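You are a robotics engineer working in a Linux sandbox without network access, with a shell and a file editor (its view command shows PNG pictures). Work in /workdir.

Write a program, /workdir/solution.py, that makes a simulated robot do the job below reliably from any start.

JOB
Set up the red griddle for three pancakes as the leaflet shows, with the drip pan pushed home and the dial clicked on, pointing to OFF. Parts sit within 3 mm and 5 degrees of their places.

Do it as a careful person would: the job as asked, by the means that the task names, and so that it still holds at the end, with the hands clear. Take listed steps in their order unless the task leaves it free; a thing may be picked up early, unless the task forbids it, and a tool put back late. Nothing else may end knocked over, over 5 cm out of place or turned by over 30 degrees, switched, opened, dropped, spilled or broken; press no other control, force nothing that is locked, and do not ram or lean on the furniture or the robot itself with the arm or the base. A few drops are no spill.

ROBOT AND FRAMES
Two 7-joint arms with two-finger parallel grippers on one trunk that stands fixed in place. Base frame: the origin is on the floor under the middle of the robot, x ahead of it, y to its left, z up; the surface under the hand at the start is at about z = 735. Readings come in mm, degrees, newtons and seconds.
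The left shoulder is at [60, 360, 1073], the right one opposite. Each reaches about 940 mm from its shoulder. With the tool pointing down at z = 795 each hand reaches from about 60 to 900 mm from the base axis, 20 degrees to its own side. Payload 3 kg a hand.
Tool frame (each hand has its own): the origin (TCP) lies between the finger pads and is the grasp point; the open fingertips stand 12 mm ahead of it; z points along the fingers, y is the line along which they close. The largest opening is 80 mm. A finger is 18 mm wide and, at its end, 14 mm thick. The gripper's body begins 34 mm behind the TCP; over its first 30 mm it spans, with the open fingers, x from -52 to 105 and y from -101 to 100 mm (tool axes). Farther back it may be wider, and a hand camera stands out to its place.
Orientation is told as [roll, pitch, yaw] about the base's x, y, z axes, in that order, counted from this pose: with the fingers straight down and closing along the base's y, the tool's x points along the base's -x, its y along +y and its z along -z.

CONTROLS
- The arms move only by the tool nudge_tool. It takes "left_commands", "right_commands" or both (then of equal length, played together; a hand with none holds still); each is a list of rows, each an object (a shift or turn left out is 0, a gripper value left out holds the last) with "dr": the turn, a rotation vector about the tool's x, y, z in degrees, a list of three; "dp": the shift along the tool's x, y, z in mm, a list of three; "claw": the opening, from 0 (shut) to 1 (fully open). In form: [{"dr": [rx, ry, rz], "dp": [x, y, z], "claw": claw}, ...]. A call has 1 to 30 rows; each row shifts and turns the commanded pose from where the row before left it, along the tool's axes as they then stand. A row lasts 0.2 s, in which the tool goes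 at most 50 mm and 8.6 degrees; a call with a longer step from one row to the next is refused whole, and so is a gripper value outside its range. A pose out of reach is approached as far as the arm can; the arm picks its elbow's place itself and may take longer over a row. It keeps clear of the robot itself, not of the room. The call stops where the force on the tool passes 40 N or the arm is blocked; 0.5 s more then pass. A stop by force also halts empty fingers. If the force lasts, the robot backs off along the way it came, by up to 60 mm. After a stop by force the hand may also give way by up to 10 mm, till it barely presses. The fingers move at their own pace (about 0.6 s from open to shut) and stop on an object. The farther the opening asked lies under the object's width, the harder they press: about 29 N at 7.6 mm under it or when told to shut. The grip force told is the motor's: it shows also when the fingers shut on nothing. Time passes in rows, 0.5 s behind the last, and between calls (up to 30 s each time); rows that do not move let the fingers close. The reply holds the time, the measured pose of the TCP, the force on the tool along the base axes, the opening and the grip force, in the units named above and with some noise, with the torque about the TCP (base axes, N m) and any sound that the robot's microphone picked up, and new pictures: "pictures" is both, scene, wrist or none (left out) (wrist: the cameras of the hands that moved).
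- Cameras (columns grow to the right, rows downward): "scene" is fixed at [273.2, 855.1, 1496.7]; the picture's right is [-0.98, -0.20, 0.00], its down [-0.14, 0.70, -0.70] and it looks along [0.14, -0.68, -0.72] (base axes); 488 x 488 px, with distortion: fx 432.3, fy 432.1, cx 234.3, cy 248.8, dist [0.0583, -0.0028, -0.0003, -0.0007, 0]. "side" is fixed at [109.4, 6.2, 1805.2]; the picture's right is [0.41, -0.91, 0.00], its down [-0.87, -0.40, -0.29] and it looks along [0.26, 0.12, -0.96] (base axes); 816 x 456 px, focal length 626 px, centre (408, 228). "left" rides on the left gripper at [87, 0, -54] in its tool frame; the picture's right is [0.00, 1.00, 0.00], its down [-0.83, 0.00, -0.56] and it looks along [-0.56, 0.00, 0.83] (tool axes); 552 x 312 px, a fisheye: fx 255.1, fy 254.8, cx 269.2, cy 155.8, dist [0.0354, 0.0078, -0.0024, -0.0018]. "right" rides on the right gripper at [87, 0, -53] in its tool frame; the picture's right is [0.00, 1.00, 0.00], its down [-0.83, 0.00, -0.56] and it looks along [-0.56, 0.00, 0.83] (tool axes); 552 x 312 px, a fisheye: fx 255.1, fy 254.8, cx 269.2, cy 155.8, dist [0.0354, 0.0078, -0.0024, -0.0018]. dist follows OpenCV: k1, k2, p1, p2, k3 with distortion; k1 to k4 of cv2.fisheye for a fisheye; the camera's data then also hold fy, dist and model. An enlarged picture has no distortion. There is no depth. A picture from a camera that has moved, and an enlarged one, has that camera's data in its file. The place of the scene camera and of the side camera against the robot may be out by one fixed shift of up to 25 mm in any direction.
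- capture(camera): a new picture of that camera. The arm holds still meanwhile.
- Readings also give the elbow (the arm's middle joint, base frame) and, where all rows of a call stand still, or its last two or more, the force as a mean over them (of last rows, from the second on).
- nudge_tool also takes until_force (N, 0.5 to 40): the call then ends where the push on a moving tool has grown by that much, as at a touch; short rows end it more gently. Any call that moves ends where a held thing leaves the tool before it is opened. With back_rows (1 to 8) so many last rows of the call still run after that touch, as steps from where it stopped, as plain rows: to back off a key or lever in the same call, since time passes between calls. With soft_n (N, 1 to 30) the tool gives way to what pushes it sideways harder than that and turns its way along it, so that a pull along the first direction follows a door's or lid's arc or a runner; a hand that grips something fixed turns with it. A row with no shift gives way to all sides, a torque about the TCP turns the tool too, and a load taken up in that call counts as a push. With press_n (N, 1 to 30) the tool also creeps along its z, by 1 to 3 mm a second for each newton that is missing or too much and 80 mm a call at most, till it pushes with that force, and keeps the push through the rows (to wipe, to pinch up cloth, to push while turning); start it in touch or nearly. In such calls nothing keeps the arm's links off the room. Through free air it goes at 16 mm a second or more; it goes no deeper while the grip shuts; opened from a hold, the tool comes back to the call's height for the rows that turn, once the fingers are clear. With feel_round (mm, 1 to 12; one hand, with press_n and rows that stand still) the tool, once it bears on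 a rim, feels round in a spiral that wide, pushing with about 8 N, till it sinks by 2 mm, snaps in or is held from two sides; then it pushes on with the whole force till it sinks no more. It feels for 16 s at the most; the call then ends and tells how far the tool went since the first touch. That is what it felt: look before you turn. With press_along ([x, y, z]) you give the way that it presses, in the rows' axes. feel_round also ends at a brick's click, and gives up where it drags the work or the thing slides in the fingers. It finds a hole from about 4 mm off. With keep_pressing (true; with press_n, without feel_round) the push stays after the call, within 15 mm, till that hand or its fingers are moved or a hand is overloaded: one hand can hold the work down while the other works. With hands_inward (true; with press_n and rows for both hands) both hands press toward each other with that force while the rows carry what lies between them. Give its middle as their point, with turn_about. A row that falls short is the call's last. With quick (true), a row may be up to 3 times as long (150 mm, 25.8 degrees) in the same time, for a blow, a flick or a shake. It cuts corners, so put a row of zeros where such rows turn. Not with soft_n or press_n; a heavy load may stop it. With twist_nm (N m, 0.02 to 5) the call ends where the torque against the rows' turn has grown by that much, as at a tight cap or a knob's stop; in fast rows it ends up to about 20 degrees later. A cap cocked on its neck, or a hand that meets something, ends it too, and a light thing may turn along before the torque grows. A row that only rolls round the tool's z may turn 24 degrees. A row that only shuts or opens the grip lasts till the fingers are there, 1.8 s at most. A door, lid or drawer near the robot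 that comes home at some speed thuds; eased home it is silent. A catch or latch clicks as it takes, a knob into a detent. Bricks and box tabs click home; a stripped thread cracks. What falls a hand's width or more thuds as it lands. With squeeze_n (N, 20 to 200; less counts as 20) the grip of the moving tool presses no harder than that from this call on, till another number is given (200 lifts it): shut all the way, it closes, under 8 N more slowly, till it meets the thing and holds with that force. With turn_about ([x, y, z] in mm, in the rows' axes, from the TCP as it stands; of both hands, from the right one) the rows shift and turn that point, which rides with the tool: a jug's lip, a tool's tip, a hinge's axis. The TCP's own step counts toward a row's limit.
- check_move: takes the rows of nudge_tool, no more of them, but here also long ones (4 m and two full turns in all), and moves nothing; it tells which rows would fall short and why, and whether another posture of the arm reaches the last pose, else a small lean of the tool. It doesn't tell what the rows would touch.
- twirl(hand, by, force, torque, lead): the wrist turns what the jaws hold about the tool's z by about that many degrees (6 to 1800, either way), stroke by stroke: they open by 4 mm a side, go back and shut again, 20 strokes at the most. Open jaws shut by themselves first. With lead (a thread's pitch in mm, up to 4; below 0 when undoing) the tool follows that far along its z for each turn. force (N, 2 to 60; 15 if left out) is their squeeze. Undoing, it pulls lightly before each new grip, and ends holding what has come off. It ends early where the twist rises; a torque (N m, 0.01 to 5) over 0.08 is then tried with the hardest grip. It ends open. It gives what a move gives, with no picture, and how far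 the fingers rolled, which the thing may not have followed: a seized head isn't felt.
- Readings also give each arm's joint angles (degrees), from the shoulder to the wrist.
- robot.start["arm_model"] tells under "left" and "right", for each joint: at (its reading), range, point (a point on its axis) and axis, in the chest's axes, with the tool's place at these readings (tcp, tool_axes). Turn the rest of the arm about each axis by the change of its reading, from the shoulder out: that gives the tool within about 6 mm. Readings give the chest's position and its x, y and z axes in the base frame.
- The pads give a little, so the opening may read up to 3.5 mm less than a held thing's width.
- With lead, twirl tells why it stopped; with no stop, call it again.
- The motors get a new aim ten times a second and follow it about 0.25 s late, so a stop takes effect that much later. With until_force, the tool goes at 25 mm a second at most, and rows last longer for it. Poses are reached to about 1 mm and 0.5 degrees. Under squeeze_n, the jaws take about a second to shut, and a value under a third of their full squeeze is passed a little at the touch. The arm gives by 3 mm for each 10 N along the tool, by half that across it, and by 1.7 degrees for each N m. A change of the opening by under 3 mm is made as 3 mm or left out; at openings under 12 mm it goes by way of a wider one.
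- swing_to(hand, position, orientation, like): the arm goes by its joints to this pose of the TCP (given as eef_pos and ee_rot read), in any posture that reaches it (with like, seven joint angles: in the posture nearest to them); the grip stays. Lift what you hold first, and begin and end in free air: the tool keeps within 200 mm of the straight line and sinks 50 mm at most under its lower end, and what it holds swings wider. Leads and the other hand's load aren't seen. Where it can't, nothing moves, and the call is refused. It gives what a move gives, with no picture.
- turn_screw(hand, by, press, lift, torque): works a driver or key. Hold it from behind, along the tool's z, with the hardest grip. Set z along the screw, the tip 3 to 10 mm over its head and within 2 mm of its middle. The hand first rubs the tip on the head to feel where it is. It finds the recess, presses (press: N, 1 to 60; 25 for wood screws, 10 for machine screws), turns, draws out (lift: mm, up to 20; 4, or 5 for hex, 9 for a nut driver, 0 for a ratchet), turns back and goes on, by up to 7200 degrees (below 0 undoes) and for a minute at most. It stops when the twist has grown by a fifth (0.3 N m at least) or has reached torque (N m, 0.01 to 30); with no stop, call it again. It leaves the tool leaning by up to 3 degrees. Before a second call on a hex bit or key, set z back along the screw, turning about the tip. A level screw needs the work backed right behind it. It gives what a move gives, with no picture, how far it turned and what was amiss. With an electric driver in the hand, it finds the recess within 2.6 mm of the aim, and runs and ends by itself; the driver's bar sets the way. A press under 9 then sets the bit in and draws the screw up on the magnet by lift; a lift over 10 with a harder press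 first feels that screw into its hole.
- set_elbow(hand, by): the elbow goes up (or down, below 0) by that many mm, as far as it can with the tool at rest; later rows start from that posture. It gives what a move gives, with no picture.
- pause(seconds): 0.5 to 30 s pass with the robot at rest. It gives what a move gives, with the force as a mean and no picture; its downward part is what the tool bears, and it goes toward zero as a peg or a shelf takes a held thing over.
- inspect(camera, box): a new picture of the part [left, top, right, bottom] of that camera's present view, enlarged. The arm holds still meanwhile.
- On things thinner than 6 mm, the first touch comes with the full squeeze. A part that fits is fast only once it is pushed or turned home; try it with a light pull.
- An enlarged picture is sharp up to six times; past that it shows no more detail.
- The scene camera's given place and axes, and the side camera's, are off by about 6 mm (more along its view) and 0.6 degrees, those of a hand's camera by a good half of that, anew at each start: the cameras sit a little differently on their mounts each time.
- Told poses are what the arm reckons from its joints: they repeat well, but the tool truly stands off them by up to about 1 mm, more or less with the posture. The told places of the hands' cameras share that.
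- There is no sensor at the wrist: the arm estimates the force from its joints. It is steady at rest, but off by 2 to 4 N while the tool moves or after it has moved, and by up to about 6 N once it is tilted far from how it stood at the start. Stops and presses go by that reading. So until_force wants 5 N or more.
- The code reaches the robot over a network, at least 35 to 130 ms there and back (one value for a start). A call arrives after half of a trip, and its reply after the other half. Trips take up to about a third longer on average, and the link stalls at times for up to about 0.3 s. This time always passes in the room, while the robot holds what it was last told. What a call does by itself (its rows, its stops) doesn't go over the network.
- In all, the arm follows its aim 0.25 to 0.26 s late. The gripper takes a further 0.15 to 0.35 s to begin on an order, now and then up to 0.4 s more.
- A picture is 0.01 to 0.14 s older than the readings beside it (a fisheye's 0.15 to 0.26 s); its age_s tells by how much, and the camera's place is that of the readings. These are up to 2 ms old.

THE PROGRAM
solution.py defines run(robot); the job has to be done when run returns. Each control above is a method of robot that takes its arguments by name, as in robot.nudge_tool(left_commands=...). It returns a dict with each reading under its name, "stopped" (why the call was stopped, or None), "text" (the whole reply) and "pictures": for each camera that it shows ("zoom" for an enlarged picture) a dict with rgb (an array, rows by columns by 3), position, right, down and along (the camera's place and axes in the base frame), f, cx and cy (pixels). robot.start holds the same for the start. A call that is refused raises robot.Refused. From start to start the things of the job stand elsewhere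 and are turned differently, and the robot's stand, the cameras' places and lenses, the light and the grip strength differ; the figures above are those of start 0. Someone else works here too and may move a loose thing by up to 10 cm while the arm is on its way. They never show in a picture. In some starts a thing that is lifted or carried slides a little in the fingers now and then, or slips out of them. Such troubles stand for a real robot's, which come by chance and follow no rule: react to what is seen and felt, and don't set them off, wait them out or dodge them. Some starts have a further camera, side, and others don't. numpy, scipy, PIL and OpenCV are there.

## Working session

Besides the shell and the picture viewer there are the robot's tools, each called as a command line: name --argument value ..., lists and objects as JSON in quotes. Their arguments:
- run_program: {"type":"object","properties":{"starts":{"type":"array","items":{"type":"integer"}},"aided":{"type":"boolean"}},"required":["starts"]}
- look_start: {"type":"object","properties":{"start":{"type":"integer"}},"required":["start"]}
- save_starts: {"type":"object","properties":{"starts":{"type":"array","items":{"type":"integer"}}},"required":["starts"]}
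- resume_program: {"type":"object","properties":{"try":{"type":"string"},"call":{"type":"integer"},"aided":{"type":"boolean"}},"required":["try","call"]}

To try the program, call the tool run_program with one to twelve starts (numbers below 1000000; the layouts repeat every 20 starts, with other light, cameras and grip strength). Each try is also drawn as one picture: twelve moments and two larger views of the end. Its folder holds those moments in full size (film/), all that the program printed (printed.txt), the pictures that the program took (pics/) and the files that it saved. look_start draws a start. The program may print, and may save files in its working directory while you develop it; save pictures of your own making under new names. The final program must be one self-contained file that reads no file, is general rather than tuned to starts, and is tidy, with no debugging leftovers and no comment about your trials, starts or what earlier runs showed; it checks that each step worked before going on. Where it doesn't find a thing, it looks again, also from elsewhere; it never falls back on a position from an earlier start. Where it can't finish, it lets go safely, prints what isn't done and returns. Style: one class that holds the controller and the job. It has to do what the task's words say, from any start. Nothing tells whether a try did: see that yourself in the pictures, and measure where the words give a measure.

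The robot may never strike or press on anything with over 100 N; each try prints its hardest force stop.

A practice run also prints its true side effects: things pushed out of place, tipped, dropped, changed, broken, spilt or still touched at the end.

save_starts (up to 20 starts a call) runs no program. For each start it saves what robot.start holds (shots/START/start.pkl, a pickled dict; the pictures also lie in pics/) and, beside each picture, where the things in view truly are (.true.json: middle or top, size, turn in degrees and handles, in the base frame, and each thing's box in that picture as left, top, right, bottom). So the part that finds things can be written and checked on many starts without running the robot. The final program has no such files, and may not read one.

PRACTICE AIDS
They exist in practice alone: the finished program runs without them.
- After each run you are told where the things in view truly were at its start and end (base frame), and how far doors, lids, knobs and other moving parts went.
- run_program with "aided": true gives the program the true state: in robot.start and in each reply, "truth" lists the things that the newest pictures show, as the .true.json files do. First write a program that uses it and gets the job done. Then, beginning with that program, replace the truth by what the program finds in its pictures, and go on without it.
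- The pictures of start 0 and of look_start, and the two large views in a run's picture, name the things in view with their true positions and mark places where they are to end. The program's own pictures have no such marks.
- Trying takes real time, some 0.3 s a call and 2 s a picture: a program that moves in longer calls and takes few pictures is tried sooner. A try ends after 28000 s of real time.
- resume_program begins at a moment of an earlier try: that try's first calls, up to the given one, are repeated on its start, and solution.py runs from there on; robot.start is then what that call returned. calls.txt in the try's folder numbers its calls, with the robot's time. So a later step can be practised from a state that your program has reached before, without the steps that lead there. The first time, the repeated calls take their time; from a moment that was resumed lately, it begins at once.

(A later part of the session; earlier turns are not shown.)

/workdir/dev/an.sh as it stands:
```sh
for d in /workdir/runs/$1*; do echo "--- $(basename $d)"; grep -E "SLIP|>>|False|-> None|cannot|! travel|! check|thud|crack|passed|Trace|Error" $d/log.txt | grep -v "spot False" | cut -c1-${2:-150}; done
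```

run_program --starts '[60,61,62,63,64,65]'

```text
start 60: the program ran to its end; ended at 479 s after 265 calls; force stops 0; side effects: none; picture: runs/029_start60/film.png
truly, at the start (base frame, mm): red griddle middle [506.0, 177.0, 765.0], turned -89.0 degrees; griddle plate middle [445.0, 555.0, 758.0], turned 0.0 degrees; pancake ring middle [344.0, 291.0, 755.0], turned -49.0 degrees; paper collar middle [362.0, 53.0, 761.0], turned -3.0 degrees; steam cover middle [268.0, -147.0, 786.0], turned 104.0 degrees; pancake ring middle [393.0, 418.0, 763.0], turned -115.0 degrees; paper collar middle [486.0, -133.0, 769.0], turned 116.0 degrees; steam cover middle [440.0, -288.0, 786.0], turned -164.0 degrees; pancake ring middle [575.0, 421.0, 763.0], turned -90.0 degrees; paper collar middle [605.0, -96.0, 769.0], turned -15.0 degrees; steam cover middle [607.0, -190.0, 788.0], turned 174.0 degrees; drip pan middle [388.0, -47.0, 754.0], turned -90.0 degrees; heat dial middle [388.0, -143.0, 752.0], turned -29.0 degrees; beater whisk middle [685.0, -361.0, 819.0], turned -90.0 degrees; whisk rack middle [685.0, -395.0, 800.0], turned -90.0 degrees; beater whisk middle [685.0, -429.0, 819.0], turned -90.0 degrees
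truly, at the end (base frame, mm): red griddle middle [506.0, 177.0, 765.0], turned -89.0 degrees; griddle plate middle [537.0, 178.0, 796.0], turned -90.0 degrees; pancake ring middle [532.0, 178.0, 806.0], turned -79.0 degrees; paper collar middle [533.0, 178.0, 812.0], turned 42.0 degrees; steam cover middle [532.0, 263.0, 831.0], turned 104.0 degrees; pancake ring middle [532.0, 264.0, 806.0], turned -70.0 degrees; paper collar middle [532.0, 263.0, 812.0], turned 118.0 degrees; steam cover middle [533.0, 91.0, 831.0], turned -164.0 degrees; pancake ring middle [533.0, 92.0, 806.0], turned -90.0 degrees; paper collar middle [532.0, 92.0, 812.0], turned 32.0 degrees; steam cover middle [532.0, 177.0, 831.0], turned -170.0 degrees; drip pan middle [438.0, 246.0, 756.0], turned -89.0 degrees; heat dial middle [448.0, 77.0, 792.0], turned -90.0 degrees; brass pinion middle [553.0, -711.0, 743.0], turned -90.0 degrees; brass pinion middle [553.0, -655.0, 743.0], turned -90.0 degrees; pump collar middle [560.0, 764.0, 744.0], turned -90.0 degrees
The griddle is set up.

start 61: the program ran to its end; ended at 510 s after 285 calls; force stops 0; side effects: none; picture: runs/029_start61/film.png
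truly, at the start (base frame, mm): red griddle middle [551.0, 225.0, 765.0], turned -90.0 degrees; griddle plate middle [603.0, 634.0, 758.0], turned 169.0 degrees; pancake ring middle [375.0, 349.0, 755.0], turned 62.0 degrees; paper collar middle [413.0, -93.0, 769.0], turned -172.0 degrees; steam cover middle [393.0, -222.0, 788.0], turned 69.0 degrees; pancake ring middle [436.0, 475.0, 763.0], turned 36.0 degrees; paper collar middle [520.0, -91.0, 769.0], turned 21.0 degrees; steam cover middle [495.0, -179.0, 788.0], turned -90.0 degrees; pancake ring middle [633.0, 438.0, 763.0], turned 106.0 degrees; paper collar middle [672.0, -55.0, 767.0], turned -115.0 degrees; steam cover middle [602.0, -222.0, 788.0], turned -115.0 degrees; drip pan middle [369.0, 70.0, 751.0], turned 24.0 degrees; heat dial middle [457.0, 24.0, 752.0], turned -173.0 degrees; beater whisk middle [735.0, -311.0, 819.0], turned -90.0 degrees; white prep board middle [495.0, -93.0, 739.0], turned -90.0 degrees; whisk rack middle [735.0, -345.0, 800.0], turned -90.0 degrees
truly, at the end (base frame, mm): red griddle middle [550.0, 225.0, 765.0], turned -90.0 degrees; griddle plate middle [581.0, 225.0, 796.0], turned -90.0 degrees; pancake ring middle [576.0, 311.0, 806.0], turned 107.0 degrees; paper collar middle [576.0, 311.0, 812.0], turned -171.0 degrees; steam cover middle [577.0, 225.0, 831.0], turned 73.0 degrees; pancake ring middle [575.0, 226.0, 806.0], turned -8.0 degrees; paper collar middle [575.0, 226.0, 812.0], turned -52.0 degrees; steam cover middle [577.0, 310.0, 831.0], turned -90.0 degrees; pancake ring middle [576.0, 138.0, 806.0], turned 76.0 degrees; paper collar middle [577.0, 138.0, 812.0], turned -115.0 degrees; steam cover middle [576.0, 139.0, 831.0], turned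 -85.0 degrees; drip pan middle [484.0, 295.0, 756.0], turned -90.0 degrees; heat dial middle [492.0, 125.0, 792.0], turned -90.0 degrees; thumb nut middle [603.0, -722.0, 743.0], turned -90.0 degrees; brass pinion middle [603.0, -661.0, 743.0], turned -90.0 degrees; thumb nut middle [603.0, -784.0, 743.0], turned -90.0 degrees
The griddle is set up.

start 62: the program ran to its end; ended at 513 s after 286 calls; force stops 0; side effects: none; picture: runs/029_start62/film.png
truly, at the start (base frame, mm): red griddle middle [594.0, 228.0, 765.0], turned -91.0 degrees; griddle plate middle [645.0, 647.0, 758.0], turned -171.0 degrees; pancake ring middle [440.0, 475.0, 763.0], turned -90.0 degrees; paper collar middle [437.0, -79.0, 769.0], turned -90.0 degrees; steam cover middle [433.0, -179.0, 788.0], turned -90.0 degrees; pancake ring middle [525.0, 442.0, 763.0], turned -25.0 degrees; paper collar middle [545.0, -82.0, 769.0], turned -90.0 degrees; steam cover middle [556.0, -237.0, 786.0], turned -104.0 degrees; pancake ring middle [662.0, 448.0, 763.0], turned -115.0 degrees; paper collar middle [685.0, -79.0, 769.0], turned -94.0 degrees; steam cover middle [683.0, -188.0, 788.0], turned -88.0 degrees; drip pan middle [488.0, 3.0, 754.0], turned -90.0 degrees; heat dial middle [610.0, 34.0, 752.0], turned 109.0 degrees; beater whisk middle [785.0, -311.0, 819.0], turned -90.0 degrees; whisk rack middle [785.0, -345.0, 800.0], turned -90.0 degrees; beater whisk middle [785.0, -379.0, 819.0], turned -90.0 degrees
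truly, at the end (base frame, mm): red griddle middle [594.0, 228.0, 765.0], turned -91.0 degrees; griddle plate middle [625.0, 227.0, 796.0], turned -91.0 degrees; pancake ring middle [622.0, 313.0, 806.0], turned -62.0 degrees; paper collar middle [620.0, 227.0, 812.0], turned -41.0 degrees; steam cover middle [621.0, 313.0, 831.0], turned -91.0 degrees; pancake ring middle [620.0, 227.0, 806.0], turned 49.0 degrees; paper collar middle [622.0, 313.0, 812.0], turned -91.0 degrees; steam cover middle [620.0, 226.0, 831.0], turned 149.0 degrees; pancake ring middle [618.0, 141.0, 806.0], turned -159.0 degrees; paper collar middle [618.0, 141.0, 812.0], turned -66.0 degrees; steam cover middle [618.0, 141.0, 831.0], turned -58.0 degrees; drip pan middle [529.0, 299.0, 756.0], turned -91.0 degrees; heat dial middle [534.0, 129.0, 792.0], turned -91.0 degrees; thumb nut middle [653.0, -722.0, 743.0], turned -90.0 degrees; brass pinion middle [653.0, -661.0, 743.0], turned -90.0 degrees; thumb nut middle [653.0, -784.0, 743.0], turned -90.0 degrees
The griddle is set up.

start 63: the program ran to its end; ended at 439 s after 261 calls; force stops 0; side effects: none; picture: runs/029_start63/film.png
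truly, at the start (base frame, mm): red griddle middle [518.0, 165.0, 765.0], turned -95.0 degrees; griddle plate middle [545.0, 598.0, 758.0], turned 12.0 degrees; pancake ring middle [353.0, 352.0, 761.0], turned -126.0 degrees; paper collar middle [336.0, 52.0, 761.0], turned -179.0 degrees; steam cover middle [278.0, -274.0, 785.0], turned 131.0 degrees; pancake ring middle [459.0, 392.0, 763.0], turned 78.0 degrees; paper collar middle [445.0, -132.0, 769.0], turned -90.0 degrees; steam cover middle [478.0, -241.0, 788.0], turned 151.0 degrees; pancake ring middle [550.0, 425.0, 763.0], turned -90.0 degrees; paper collar middle [582.0, -66.0, 769.0], turned -87.0 degrees; steam cover middle [589.0, -273.0, 785.0], turned 179.0 degrees; drip pan middle [329.0, -62.0, 754.0], turned 130.0 degrees; heat dial middle [515.0, -47.0, 752.0], turned -65.0 degrees; beater whisk middle [685.0, -361.0, 819.0], turned -90.0 degrees; whisk rack middle [685.0, -395.0, 800.0], turned -90.0 degrees; beater whisk middle [685.0, -429.0, 819.0], turned -90.0 degrees
truly, at the end (base frame, mm): red griddle middle [518.0, 165.0, 765.0], turned -95.0 degrees; griddle plate middle [549.0, 162.0, 796.0], turned -95.0 degrees; pancake ring middle [552.0, 248.0, 806.0], turned -71.0 degrees; paper collar middle [536.0, 77.0, 812.0], turned 169.0 degrees; steam cover middle [544.0, 162.0, 831.0], turned 125.0 degrees; pancake ring middle [544.0, 162.0, 806.0], turned 73.0 degrees; paper collar middle [544.0, 162.0, 812.0], turned -48.0 degrees; steam cover middle [552.0, 247.0, 831.0], turned 146.0 degrees; pancake ring middle [536.0, 77.0, 806.0], turned -95.0 degrees; paper collar middle [552.0, 247.0, 812.0], turned -75.0 degrees; steam cover middle [535.0, 76.0, 831.0], turned -141.0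 degrees; drip pan middle [458.0, 241.0, 756.0], turned -95.0 degrees; heat dial middle [451.0, 70.0, 792.0], turned -95.0 degrees; brass pinion middle [553.0, -711.0, 743.0], turned -90.0 degrees; pump collar middle [560.0, 764.0, 744.0], turned -90.0 degrees; brass pinion middle [553.0, -655.0, 743.0], turned -90.0 degrees
The griddle is set up.

start 64: the program ran to its end; ended at 539 s after 281 calls; force stops 0; side effects: none; picture: runs/029_start64/film.png
truly, at the start (base frame, mm): red griddle middle [562.0, 135.0, 765.0], turned -90.0 degrees; griddle plate middle [599.0, 583.0, 757.0], turned -172.0 degrees; pancake ring middle [404.0, 386.0, 763.0], turned 125.0 degrees; paper collar middle [390.0, -174.0, 769.0], turned -89.0 degrees; steam cover middle [324.0, -269.0, 787.0], turned 28.0 degrees; pancake ring middle [401.0, 285.0, 759.0], turned -122.0 degrees; paper collar middle [498.0, -175.0, 769.0], turned -89.0 degrees; steam cover middle [456.0, -277.0, 788.0], turned -20.0 degrees; pancake ring middle [523.0, 365.0, 763.0], turned 50.0 degrees; paper collar middle [606.0, -170.0, 769.0], turned -89.0 degrees; steam cover middle [612.0, -269.0, 788.0], turned -89.0 degrees; drip pan middle [375.0, -38.0, 752.0], turned -163.0 degrees; heat dial middle [584.0, -94.0, 752.0], turned -19.0 degrees; white prep board middle [498.0, -186.0, 739.0], turned -89.0 degrees; leaflet middle [824.0, 191.0, 868.0], turned -89.0 degrees; beater whisk middle [735.0, -411.0, 819.0], turned -90.0 degrees
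truly, at the end (base frame, mm): red griddle middle [562.0, 135.0, 765.0], turned -90.0 degrees; griddle plate middle [592.0, 135.0, 796.0], turned -90.0 degrees; pancake ring middle [588.0, 221.0, 806.0], turned 170.0 degrees; paper collar middle [587.0, 49.0, 812.0], turned -88.0 degrees; steam cover middle [587.0, 221.0, 831.0], turned 28.0 degrees; pancake ring middle [587.0, 135.0, 806.0], turned 177.0 degrees; paper collar middle [588.0, 221.0, 812.0], turned -88.0 degrees; steam cover middle [587.0, 48.0, 831.0], turned -19.0 degrees; pancake ring middle [587.0, 49.0, 806.0], turned 49.0 degrees; paper collar middle [587.0, 135.0, 812.0], turned -43.0 degrees; steam cover middle [587.0, 135.0, 831.0], turned -89.0 degrees; drip pan middle [496.0, 205.0, 756.0], turned -90.0 degrees; heat dial middle [503.0, 35.0, 792.0], turned -90.0 degrees; beater jar middle [635.0, -595.0, 791.0], turned -90.0 degrees; pump collar middle [610.0, 714.0, 744.0], turned -90.0 degrees; brass pinion middle [603.0, -705.0, 743.0], turned -90.0 degrees
The griddle is set up.

start 65: the program ran to its end; ended at 567 s after 321 calls; force stops 0; side effects: none; picture: runs/029_start65/film.png
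truly, at the start (base frame, mm): red griddle middle [557.0, 232.0, 765.0], turned -91.0 degrees; griddle plate middle [438.0, 656.0, 758.0], turned 21.0 degrees; pancake ring middle [399.0, 367.0, 755.0], turned -68.0 degrees; paper collar middle [388.0, -74.0, 769.0], turned -91.0 degrees; steam cover middle [382.0, -174.0, 788.0], turned -91.0 degrees; pancake ring middle [403.0, 477.0, 763.0], turned -78.0 degrees; paper collar middle [476.0, -96.0, 769.0], turned -2.0 degrees; steam cover middle [487.0, -197.0, 788.0], turned -26.0 degrees; pancake ring middle [600.0, 475.0, 763.0], turned -90.0 degrees; paper collar middle [620.0, -93.0, 769.0], turned 88.0 degrees; steam cover middle [608.0, -186.0, 788.0], turned 10.0 degrees; drip pan middle [401.0, 51.0, 753.0], turned 2.0 degrees; heat dial middle [478.0, 23.0, 752.0], turned -124.0 degrees; beater whisk middle [735.0, -311.0, 819.0], turned -90.0 degrees; leaflet middle [813.0, 266.0, 868.0], turned -95.0 degrees; beater whisk middle [735.0, -379.0, 819.0], turned -90.0 degrees
truly, at the end (base frame, mm): red griddle middle [557.0, 232.0, 765.0], turned -91.0 degrees; griddle plate middle [587.0, 231.0, 796.0], turned -92.0 degrees; pancake ring middle [583.0, 232.0, 806.0], turned -25.0 degrees; paper collar middle [583.0, 232.0, 812.0], turned -46.0 degrees; steam cover middle [581.0, 232.0, 831.0], turned -92.0 degrees; pancake ring middle [585.0, 317.0, 806.0], turned 17.0 degrees; paper collar middle [586.0, 317.0, 812.0], turned -3.0 degrees; steam cover middle [585.0, 317.0, 831.0], turned -27.0 degrees; pancake ring middle [580.0, 145.0, 806.0], turned -91.0 degrees; paper collar middle [579.0, 145.0, 812.0], turned 129.0 degrees; steam cover middle [579.0, 146.0, 831.0], turned 23.0 degrees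; drip pan middle [492.0, 303.0, 756.0], turned -91.0 degrees; heat dial middle [495.0, 133.0, 792.0], turned -91.0 degrees; thumb nut middle [603.0, -722.0, 743.0], turned -90.0 degrees; brass pinion middle [603.0, -661.0, 743.0], turned -90.0 degrees; thumb nut middle [603.0, -784.0, 743.0], turned -90.0 degrees
The griddle is set up.
```

```bash
cd /workdir; sh dev/an.sh 029 150 | grep -v "put_aside\|>> review\|! travel.*w0.0\|line_up -> None w0.0\|approach -> F\|check -> F"
```

```text
--- 029_start60
  >> swing right True w79.5 F[ 0.7  1.  -3.5] J[29, 19, -71, 110, 20, 65, -49] -> w79.5 F[ 2.2  1.3 -3.9] J[-40, 7, 5, 110, -1, 63, -35]
--- 029_start61
   confirm v64 False [0.03 -0.38] d (0.0,0.0,0.0) y0.0 t[0. 0.] z6.8 lean 1.5 
  >> look_for call 164
--- 029_start62
   confirm v70 False [0.09 0.25] d (0.0,0.0,0.0) y0.0 t[0. 0.] z7.0 lean 9.8 
  >> look_for call 181
--- 029_start63
--- 029_start64
  >> swing left True w43.5 F[-0.3  1.8 -0.2] J[72, -44, -91, 107, -45, 78, -6] -> w43.5 F[ 0.7  1.7 -0.4] J[-32, 7, -3, 110, 0, 63, -36]
--- 029_start65
   SLIP ring part at (-241.2,-158.6,87.6) y91.2 t[1.  0.4]
  >> look_for call 87
   SLIP ring part at (-201.6,-126.0,107.0) y98.8 t[0.8 0.3]
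  >> look_for call 110
  >> swing left True w79.7 F[-0.7 -0.5 -1. ] J[76, -25, -104, 109, -26, 67, -18] -> w79.7 F[0.3 2.2 0.6] J[-35, 7, 0, 110, 0, 62, -35]
```

```bash
cd /workdir && ls && ls src dev && wc -l src/*.py && cat dev/build.py && cat src_tail.py && cat dev/an.sh
```

```text
dev
log.txt
pics
runs
shots
solution.py
src
src_tail.py
src_v1
src_v2
start0
dev:
an.sh
ba.py
base.py
bias.py
build.py
chk.py
collect.py
core.py
det.py
dialyaw.py
err.py
fal.py
held.py
lay.py
meas.py
mont.py
ol.py
resume.txt
sub.py
t_exp.py
t_exp2.py
t_log.py
t_res.py
t_survey.py
t_tumble.py
t_x.py
vw.py
wrap.py

src:
00_head.py
10_shapes.py
20_arm.py
30_camera.py
40_find.py
45_survey.py
50_plan.py
60_handle.py
  291 src/00_head.py
  135 src/10_shapes.py
  146 src/20_arm.py
  249 src/30_camera.py
  176 src/40_find.py
  171 src/45_survey.py
  131 src/50_plan.py
  274 src/60_handle.py
 1573 total
import glob,sys
s=''.join(open(f).read() for f in sorted(glob.glob('/workdir/src/*.py')))
open('/workdir/dev/core.py','w').write(s)
for t in sys.argv[1:]: s+='\n\n'+open(t).read()
open('/workdir/solution.py','w').write(s)
def run(robot):
    GriddleJob(robot).run()
for d in /workdir/runs/$1*; do echo "--- $(basename $d)"; grep -E "SLIP|>>|False|-> None|cannot|! travel|! check|thud|crack|passed|Trace|Error" $d/log.txt | grep -v "spot False" | cut -c1-${2:-150}; done
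```

```bash
cd /workdir && cat src/00_head.py src/10_shapes.py
```

```text
"""Sets up the red pancake griddle in the order of its leaflet.

Parts are found by fitting edge models to enlarged hand-camera pictures. Each one is looked at again
before it is gripped, measured in the fingers next to its place, set down by feel and checked afterwards.
A part that is moved or slips out is searched for again, and stood up if it has fallen over.
Lengths are mm, angles degrees, poses 4 x 4 matrices in the base frame. A part's own frame has its
origin under its middle, z up, and y toward the back of the griddle once it is in place.
"""
from operator import itemgetter
from types import SimpleNamespace

import cv2
import numpy as np
from scipy.optimize import least_squares
from scipy.spatial.transform import Rotation
from scipy.stats import theilslopes

HANDS = ("left", "right")
SIDE = {"left": 1, "right": -1}
DOWN = np.diag([-1.0, 1.0, -1.0, 1.0])
UP = np.array([0.0, 0.0, 1.0])
OPENING = 80.0
TABLE = 735.0
BOARD = 8.0                         # thickness of the prep boards
CELL, LAYER, PAD = 3.0, 6.0, 50     # width and height of an edge map's cells, and its margin in cells
PAIRS = [(0, 0), (1, 1), (2, 2), (0, 1), (0, 2), (1, 2)]
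LEVEL = (5, 5, 0.3, 0.02, 0.02, 3)  # doubt in the pose of a thing that stands on the table
NEVER = 1000.0                      # cost of what can't be done
SURE = 0.62                         # merit from which a fitted shape counts as seen
UPSET = 22.0                        # lean from which a part counts as fallen over


def other(hand):
    return HANDS[1 - HANDS.index(hand)]


def shift(x=0.0, y=0.0, z=0.0):
    pose = np.eye(4)
    pose[:3, 3] = x, y, z
    return pose


def turn(x=0.0, y=0.0, z=0.0):
    pose = np.eye(4)
    pose[:3, :3] = cv2.Rodrigues(np.radians(np.array([x, y, z], float)))[0]
    return pose


def carry(pose, points):
    return np.asarray(points, float) @ pose[:3, :3].T + pose[:3, 3]


def inverse(pose):
    back = np.eye(4)
    back[:3, :3] = pose[:3, :3].T
    back[:3, 3] = -pose[:3, :3].T @ pose[:3, 3]
    return back


def rotvec(pose):
    return Rotation.from_matrix(pose[:3, :3]).as_rotvec(degrees=True)


def length(vector):
    return np.linalg.norm(vector, axis=-1)


def wrap(angle):
    return (angle + 180.0) % 360.0 - 180.0


def heading(pose):
    """The turn about the vertical that is left when the pose's lean is taken out."""
    return np.degrees(np.arctan2(pose[1, 0] - pose[0, 1], pose[0, 0] + pose[1, 1]))


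def lean(pose):
    return np.degrees(np.arccos(np.clip(pose[2, 2], -1, 1)))


def displaced(pose, step, pivot):
    """The pose shifted by step[:3] and turned by step[3:] about a point, all in base axes."""
    return shift(*(pivot + step[:3])) @ turn(*step[3:6]) @ shift(*-pivot) @ pose


def levelled(pose):
    return shift(*pose[:3, 3]) @ turn(z=heading(pose))


def raised(pose, level):
    return shift(z=max(0.0, level - pose[2, 3])) @ pose


def angle_between(a, b):
    return np.degrees(np.arccos(np.clip(((a[:3, :3] * b[:3, :3]).sum() - 1) / 2, -1, 1)))


# An edge is a list of rows: point, tangent, way to the darker side (zero if unknown), 1 for a thin dark line,
# and the side from which it has to be seen (zero for any).
def line(a, b, darker=(0, 0, 0), thin=0, facing=(0, 0, 0), step=5.0):
    a, b = np.array(a, float), np.array(b, float)
    count = max(3, int(length(b - a) / step))
    points = a + (np.arange(count)[:, None] + 0.5) / count * (b - a)
    return np.c_[points, np.tile([*(b - a) / length(b - a), *darker, thin, *facing], (count, 1))]


def circle(radius, z, darker=0, facing=0, x=0.0, y=0.0, count=48):
    """darker and facing are -1 for the inside and 1 for the outside."""
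    angle = (np.arange(count) + 0.5) * 2 * np.pi / count
    out = np.c_[np.cos(angle), np.sin(angle), np.zeros(count)]
    return np.c_[out * radius + [x, y, z], np.cross(UP, out), out * darker, np.zeros(count), out * facing]


def underside(rows):
    return np.c_[rows[:, :10], np.tile(-UP, (len(rows), 1))]


def frame(half_x, half_y, z, darker=0, facing=0, y=0.0, corner=5.0, step=5.0):
    """The four sides of a level rectangle, without its corners."""
    sides = []
    for out in np.array([(0, -1, 0), (0, 1, 0), (-1, 0, 0), (1, 0, 0)]):
        middle = out * (half_x, half_y, 0) + (0, y, z)
        along = np.cross(UP, out) * (half_x - corner, half_y - corner, 0)
        sides.append(line(middle - along, middle + along, out * darker, facing=out * facing, step=step))
    return np.vstack(sides)


def silhouette(low, high, darker, eye):
    """The edges that a box shows against what is behind it; darker is 1 if the box is the darker."""
    middle, half = np.add(high, low) / 2, np.subtract(high, low) / 2
    sides = []
    for along in np.eye(3)[half > 3]:
        a, b = np.roll(along, 1), np.roll(along, 2)
        for p, q in ((a, b), (a, -b), (-a, b), (-a, -b)):
            point, reach = middle + (p + q) * half, along * (half - 2)
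            if ((eye - point) @ p > 0) != ((eye - point) @ q > 0):
                sides.append(line(point - reach, point + reach, -darker * (p + q), step=3))
    return sides


def block(low, high, step=6.0):
    """Points on the faces of a box."""
    axes = [np.linspace(a, b, int((b - a) / step) + 2) for a, b in zip(low, high)]
    points = np.stack(np.meshgrid(*axes), -1).reshape(-1, 3)
    return points[((points == low) | (points == high)).any(1)]


def lathe(*profile):
    """Points on a round surface through the pairs of radius and height."""
    levels = [np.linspace(a, b, int(length(np.subtract(b, a)) / 6) + 2) for a, b in zip(profile, profile[1:])]
    return np.vstack([circle(radius, z, count=int(radius * 1.2) + 1)[:, :3] for radius, z in np.vstack(levels)])


def grip(at, opening, width, slant=0.0, cost=0.0, shut=0.0, back=0.0):
    """A way to hold a part. The fingers close along the y of the pose at, with the camera at its -x; slant leans the
    hand to that side. They go from opening toward shut and should stop at width."""
    pose = at @ turn(y=-slant) @ DOWN @ shift(z=-back)
    return SimpleNamespace(pose=pose, opening=opening, width=width, cost=cost, shut=shut)


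def all_round(at, opening, width, shut=0.0):
    """Grips with the fingertips from every side of the line along which they close, for a part that has fallen over."""
    return [grip(at, opening, width, slant, shut=shut, back=5) for slant in range(0, 360, 10)]


def shape(edges, cloud, pivot, boxes=(), tubes=(), outlines=(), blocks=(), dark=(), mark=None, typical=0.8, yaw_step=0,
          tilts=(), grips=(), turning=(), slack=(1.2, 1.2, 1.2, 2, 2, 2), keyed=False, reversible=False):
    """The model of a kind of thing.

    edges, cloud     what it is recognised by, and points on its surface
    pivot            the height about which fitting turns it
    boxes, tubes     (low, high) and (radius, low, high, closed): solids that hide what is behind them
    outlines, blocks (radius, low, high, darker) and (low, high, darker): solids whose edges depend on the view
    dark, mark       points that look nearly black, and the edges to spot it by
    typical          the share of its edges that a picture shows
    yaw_step         how finely its turn is searched; 0 if its edges are round
    tilts            the ways it may lie after a fall
    grips, turning   the ways to hold it when it stands, and when it has fallen over
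    slack            how far it may settle in the fingers
    keyed            it has to face one way
    reversible       it is the same upside down
    """
    cloud = np.vstack(cloud)
    low, high = cloud.min(0), cloud.max(0)
    spins = [turn(z=spin) for spin in range(0, 360, 360 if yaw_step else 15)]
    flipped = [shift(z=high[2]) @ turn(x=180) @ spin for spin in spins if reversible]
    return SimpleNamespace(
        edges=np.vstack(edges), cloud=cloud, pivot=pivot * UP, boxes=np.reshape(boxes, (-1, 2, 3)).astype(float),
        tubes=tubes, outlines=outlines, blocks=blocks, dark=np.reshape(dark, (-1, 3)), mark=mark, typical=typical,
        yaw_step=yaw_step, tilts=tilts, grips=grips, slack=np.array(slack), keyed=keyed,
        turning=[way for way in turning if gap(way.pose, gripper(way.opening), cloud) > 1],
        spins=spins[:1] if keyed else spins, symmetries=spins + flipped,
        bounds=np.array([[low, high]]), centre=(low + high) / 2, size=length(high - low))


def thing(kind, pose, place=None):
    """place is its pose in the griddle's frame once it belongs there; pushed tells that a hand has put it in."""
    return SimpleNamespace(kind=kind, pose=pose, place=place, pushed=False, in_hand=None, grip=None, lost=False)


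def plan_of(cost, part, hand=None, grip=None, spin=None, place=None, spot=None):
    """The part, seen as turned by spin, is gripped and taken to a place on the griddle or a spot on the table."""
    return SimpleNamespace(cost=cost, part=part, hand=hand, grip=grip, spin=spin, place=place, spot=spot)


def centre(item):
    return carry(item.pose, SHAPES[item.kind].centre)


def surface(item):
    return carry(item.pose, SHAPES[item.kind].cloud)


def on_table(item):
    return surface(item)[:, 2].min() < TABLE + BOARD + 7


def alike(a, b):
    """Whether two sightings of one kind of part are about the same."""
    return (length(centre(a) - centre(b)) < 20
            and any(angle_between(a.pose @ spin, b.pose) < 40 for spin in SHAPES[a.kind].symmetries))


def standing(kind, pose):
    """The pose moved so that the part's middle is over the origin and its lowest point at height 0."""
    model = SHAPES[kind]
    return shift(*-carry(pose, model.centre)[:2], -carry(pose, model.cloud)[:, 2].min()) @ pose


def hover(part, way, room):
    """The pose of a grip, raised till the fingertips are so far over the part's top."""
    pose = part.pose @ way.pose
    return shift(z=surface(part)[:, 2].max() + room - lowest(pose, gripper(way.opening)[5:]).min()) @ pose


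def landing(kind, in_hand, opening):
    """The most upright pose in which a part that is held like this can stand with the hand clear of the table."""
    hanging = DOWN @ in_hand
    axis = np.cross(hanging[:3, 2], UP)
    for angle in np.linspace(lean(hanging), 0, int(lean(hanging) / 4) + 2):
        pose = standing(kind, turn(*axis * angle / (length(axis) + 1e-9)) @ hanging)
        heights = lowest(pose @ inverse(in_hand), gripper(opening))
        if heights[:5].min() > BOARD + 4 and heights.min() > 1:
            break
    return pose


def gripper(width):
    """The hand as boxes in its tool frame: the body, the box on its back, the camera, the wrist and two fingers."""
    boxes = [[(-26, -101, -100), (26, 101, -34)], [(-52, -21, -82), (-25, 21, -47)], [(25, -8, -90), (75, 8, -58)],
             [(72, -22, -76), (106, 22, -38)], [(-46, -46, -260), (46, 46, -100)]]
    finger = [(12, 15, 27, -36, -26), (11, 14, 26, -26, -16), (10, 8, 20, -16, -7), (9, 0, 14, -7, 12)]
    for half, inner, outer, low, high in finger:
        for s in (-1, 1):
            ys = sorted((s * (width / 2 + inner), s * (width / 2 + outer)))
            boxes.append([(-half, ys[0], low), (half, ys[1], high)])
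    return np.array(boxes, float)


def gap(pose, boxes, cloud):
    """The least distance between boxes at a pose and points, up to 30 mm."""
    local = carry(inverse(pose), cloud)
    local = local[((local > boxes[:, 0].min(0) - 30) & (local < boxes[:, 1].max(0) + 30)).all(1)]
    outside = np.maximum(boxes[:, :1] - local, local - boxes[:, 1:])
    return (length(np.maximum(outside, 0)) + np.minimum(outside.max(2), 0)).min(initial=30.0)


def lowest(pose, boxes):
    return (boxes * pose[2, :3]).min(1).sum(1) + pose[2, 3]


def crosses(start, end, boxes, tubes=()):
    """Which of the rays from the points start to the point end pass through a box or a tube's wall."""
    way = end - start
    way = np.where(abs(way) < 1e-9, 1e-9, way)
    limits = (boxes[:, :, None] - start) / way
    enter, leave = limits.min(1).max(2), limits.max(1).min(2)
    hit = ((enter < leave) & (leave > 0) & (enter < 1)).any(0)
    a, b, c = (way[:, :2] ** 2).sum(1), (way[:, :2] * start[:, :2]).sum(1), (start[:, :2] ** 2).sum(1)
    for radius, low, high, closed in tubes:
        root = b * b - a * (c - radius ** 2)
        near, far = ((-b + s * np.sqrt(np.maximum(root, 0))) / a for s in (-1, 1))
        first, last = np.sort([(low - start[:, 2]) / way[:, 2], (high - start[:, 2]) / way[:, 2]], axis=0)
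        first = np.maximum(first, 0)
        if closed:
            hit |= (root > 0) & (np.maximum(near, first) < np.minimum(far, last))
        else:
            hit |= (root > 0) & (((near > first) & (near < last)) | ((far > first) & (far < last)))
    return hit


# Places in the griddle's frame; the seats of the rings are in the plate's.
RECESS = shift(0, 31, 46.2)
SEATS = [shift(x, -5, 5) for x in (-86, 0, 86)]
SLOT = shift(-70, -66.3, 8.8)
SHAFT = shift(99.7, -58, 48.5)

SHAPES = {
    "griddle": shape(
        edges=[*(line((-113, y, 46.2), (113, y, 46.2), thin=1, step=8) for y in (2, 31, 60)),
               *(line((115 * s, 31 - 2 * s, 46.2), (115 * s, 31 - 27 * s, 46.2), thin=1, step=3) for s in (-1, 1)),
               frame(132.2, 47.2, 46.2, 1, y=31, corner=2), frame(135.8, 50.8, 52, -1, y=31),
               frame(143.1, 57.6, 52, y=31, corner=10), line((-133, -88, 46), (133, -88, 46)),
               *(line((155 * s, -66, 46), (155 * s, 66, 46)) for s in (-1, 1)),
               circle(4.6, 46, x=33.5, y=-56, count=12), circle(9, 47.5, -1, x=99.7, y=-58, count=20)],
        cloud=[block((-155, -88, 0), (155, 88, 46), 9), frame(140, 54, 52, y=31, corner=0)[:, :3],
               carry(SHAFT, lathe((3, 0), (3, 12)))],
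        boxes=[[(-154, -87, 0), (154, 87, 45.5)],
               [(-142, -26, 45), (142, -20, 51.6)], [(-142, 82, 45), (142, 88, 51.6)],
               [(-142, -20, 45), (-136, 82, 51.6)], [(136, -20, 45), (142, 82, 51.6)]],
        pivot=46, typical=0.9, yaw_step=4),
    "leaflet": shape(
        edges=[line((-200, 0, 4), (200, 0, 4), step=12),
               *(line((210 * s, 3, 9), (210 * s, 90, 159), step=12) for s in (-1, 1))],
        cloud=[line((-210, 0.58 * z, z + 4), (210, 0.58 * z, z + 4), step=12)[:, :3] for z in range(0, 265, 10)],
        pivot=4),
    "plate": shape(
        edges=[frame(135, 50, 5, 0, -1, step=7), frame(135, 50, 0, 0, 1, step=7),
               line((-125, 48.7, 29.7), (125, 48.7, 29.7), (0, -1, 0), facing=(0, -1, 0), step=8),
               line((-125, 45, 5), (125, 45, 5), (0, 1, 0), facing=(0, -1, 0), step=8),
               *(circle(*ridge, *seat[:2, 3], count=28) for seat in SEATS
                 for ridge in ((34.6, 9, 1, 1), (34.6, 5, -1, 1), (33, 9, -1, -1), (31.8, 5, 1, -1)))],
        cloud=[block((-135, -50, 0), (135, 50, 5), 9), block((-131, 45, 5), (131, 49, 30))],
        boxes=[[(-134.5, -49.5, 0.3), (134.5, 49.5, 4.7)], [(-130, 45.5, 4), (130, 48.3, 29.3)]],
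        dark=[(x, y, 5) for x in range(-120, 121, 40) for y in (-40, 0, 36)],
        tilts=[turn(x, y) for x in range(-24, 25, 12) for y in range(-14, 15, 7)],
        grips=[grip(shift(x, 47, 23) @ turn(z=yaw), 20, 4.5, cost=abs(x) / 30)
               for x in (0, -30, 30) for yaw in (0, 180)],
        turning=[way for yaw in (0, 180) for way in all_round(shift(0, 47, 20) @ turn(z=yaw), 20, 4.5)],
        pivot=5, yaw_step=4, keyed=True),
    "ring": shape(
        edges=[circle(29.9, 40, -1), circle(30.9, 40, 0, -1), circle(29.9, 0, 0, -1), circle(30.9, 0, 0, 1)],
        cloud=[lathe((31, 0), (31, 40))],
        tubes=[(30.4, 0.3, 39.6, False)], outlines=[(30.9, 2, 38, 0)],
        tilts=[turn(x) for x in (30, 60, 90)],
        grips=[*(grip(shift(0, 0, 38), 77, 61.5, slant, abs(slant) / 20) for slant in (0, -15, 15, -25)),
               *(grip(shift(0, 30.4 * s, 40), 18, 2.5, slant, 1.5 + abs(slant) / 20)
                 for s in (-1, 1) for slant in (0, -20))],
        turning=all_round(shift(z=31), 77, 61.5),
        pivot=30, typical=0.66, reversible=True),
    "collar": shape(
        edges=[circle(28, 52, -1), circle(28.5, 52, 0, -1), circle(28, 0, 0, -1), circle(28.5, 0, 0, 1)],
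        cloud=[lathe((28.5, 0), (28.5, 52))],
        tubes=[(28.25, 0.2, 51.7, False)], outlines=[(28.5, 2, 50, 0)],
        tilts=[turn(x) for x in (30, 60, 90)],
        grips=[grip(shift(0, 28.2 * s, 54), 18, 2.2, slant, abs(slant) / 15) for s in (-1, 1) for slant in (0, -15)],
        turning=all_round(shift(z=41), 74, 51, shut=49),
        pivot=40, typical=0.84, reversible=True),
    "cover": shape(
        edges=[circle(37.4, 0), circle(37.5, 3.5, 0, -1),
               circle(11, 88.4, -1, -1, count=40), circle(11, 78, -1, 1, count=40)],
        cloud=[lathe((39, 0), (39, 52), (34, 62), (22, 69), (11, 71), (11, 90), (0, 90))],
        tubes=[(10.5, 78.5, 88, True)], outlines=[(39, 4, 48, 0), (11, 79, 87, -1)],
        dark=circle(4, 90, count=4)[:, :3], mark=np.vstack([circle(11, 88.4, count=40), circle(11, 82, count=24)]),
        tilts=[turn(x) for x in (30, 60, 90, 115)],
        grips=[grip(shift(z=85), 46, 21.5, slant, abs(slant) / 15) for slant in (0, -15)],
        turning=all_round(shift(z=84), 46, 21.5),
        pivot=84, typical=0.68),
    "pan": shape(
        edges=[*(line((29.4 * s, -18, 16), (29.4 * s, 41, 16), step=4) for s in (-1, 1)),
               line((-25, 45.4, 16), (25, 45.4, 16), step=4), line((-10, -25.2, 20), (10, -25.2, 20), step=3)],
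        cloud=[block((-30, -22, 0), (30, 46, 16)), block((-35, -25, 0), (35, -22, 22)),
               block((-13, -46, 3), (13, -26, 19))],
        boxes=[[(-34.5, -24.8, 0.9), (34.5, -22.4, 21.6)], [(-12.4, -45.2, 3.4), (12.4, -24, 18.6)],
               [(-29, -22, 0.5), (29, 45, 15)]],
        blocks=[((-34.9, -25.2, 0.5), (34.9, -22, 22), 1), ((-12.8, -45.6, 2.4), (12.8, -23.6, 19.2), 1)],
        dark=[(x, y, z) for x in (-7, 7) for y in (-40, -32) for z in (3, 19)],
        tilts=[turn(x) for x in (-30, 30, -150, 150, 180)] + [turn(y=y) for y in (-30, 30, -90, 90, -150, 150)],
        grips=[grip(shift(0, y, 16.5) @ turn(z=90), 44, 26, slant, slant / 30)
               for y, slant in ((-38.5, 0), (-40.5, 10))],
        turning=[*(way for s in (-1, 1) for z in (7, 15)
                   for way in all_round(shift(0, -37, z) @ turn(z=90 * s), 44, 26)),
                 *(way for s in (-1, 1) for way in all_round(shift(0, -38, 11) @ turn(x=90 * s), 36, 17))],
        pivot=16, typical=0.72, yaw_step=10, slack=(0.6, 0.6, 1, 0.4, 0.4, 0.4), keyed=True),
    "dial": shape(
        edges=[circle(16.2, 0, 0, 1, count=32), circle(16.2, 2.6, count=32), circle(13.4, 3.3, -1, 1, count=32),
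               circle(13.4, 16.9, count=32), circle(12.2, 18.2, 0, 1, count=32),
               underside(circle(16.2, 0, count=32)), underside(circle(3.6, 0, -1, count=24))],
        cloud=[lathe((16, 0), (13, 18), (0, 18))],
        tubes=[(12.8, 0, 16.3, True), (15.6, 0.2, 2.3, True)], outlines=[(13.4, 4, 16, 0)],
        dark=[(0, y, 18.6) for y in (3, 6, 9)] + list(circle(2, 0, count=5)[:, :3]),
        tilts=[turn(x) for x in (40, 100, 140, 180)],
        grips=[grip(shift(z=17) @ turn(z=yaw), 46, 28, slant, abs((yaw + 45) % 90 - 45) / 12)
               for yaw in range(0, 360, 15) for slant in (0, 10)],
        turning=[way for z in (3, 13) for way in all_round(shift(z=z), 50, 29.5)],
        pivot=14, typical=0.66, keyed=True),
}
KIT = {"plate": 1, "ring": 3, "collar": 3, "cover": 3, "pan": 1, "dial": 1}

# The leaflet's steps, each row of seats from its far end so that nothing is carried over what is already in place.
STEPS = ([("plate", RECESS)] + [("ring", RECESS @ seat) for seat in SEATS[::-1]]
         + [(kind, RECESS @ seat) for kind in ("collar", "cover") for seat in SEATS] + [("pan", SLOT), ("dial", SHAFT)])


def way_in(route, base=None, touch=6, past=1.5, mouth=0.0, feel=0, presses=(), askew=25, braced=False):
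    """How a part goes into its place.

    route       offsets from the place; the part is measured at the first and goes by feel from the last
    base        the kind of part that it has to fit into
    touch, past the force that ends the push, and how far beyond the place that aims
    mouth, feel it has entered when it is nearer than mouth; if not, it may feel round by so many mm
    presses     the forces that are tried until it snaps home
    askew       it is gripped anew if it leans more than this in the fingers
    braced      the other hand has to hold the griddle
    """
    route = np.array(route, float)
    return SimpleNamespace(route=route, ahead=-route[-1] / length(route[-1]), base=base, touch=touch, past=past,
                           mouth=mouth, feel=feel, presses=presses, askew=askew, braced=braced)


WAYS = {
    "plate": way_in([(0, -70, 45), (0, 0, 16)], touch=7, mouth=3.5, feel=5),
    "ring": way_in([(0, 0, 14)], "plate", mouth=2.5, feel=3),
    "collar": way_in([(0, 0, 48)], "ring", past=-0.5),
    "cover": way_in([(0, 0, 60)], past=1.0, mouth=2.5, feel=3),
    "pan": way_in([(0, -45, 70), (0, -80, 70), (0, -80, 0)], touch=30, past=4, mouth=65.5, askew=12, braced=True),
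    "dial": way_in([(0, 0, 22)], past=0, mouth=9, feel=4, presses=(30, 36), askew=12),
}

# Where, in the griddle's frame, a part may be set down for a while: in front of it and on the two boards.
SPOTS = [(x, -165) for x in (0, 55, -55, 110, -110)] + [(x, y) for x in (-350, -270, 270, 350) for y in (-110, -20)]

# The fingertips of the free hand while it holds the griddle down, clear of the covers, the controls and the other hand.
BRACES = {"left": shift(-139, 54, 52) @ turn(y=-45) @ turn(z=135) @ DOWN,
          "right": shift(70, -74, 46) @ turn(z=-30) @ turn(y=38) @ turn(z=255) @ DOWN}
```

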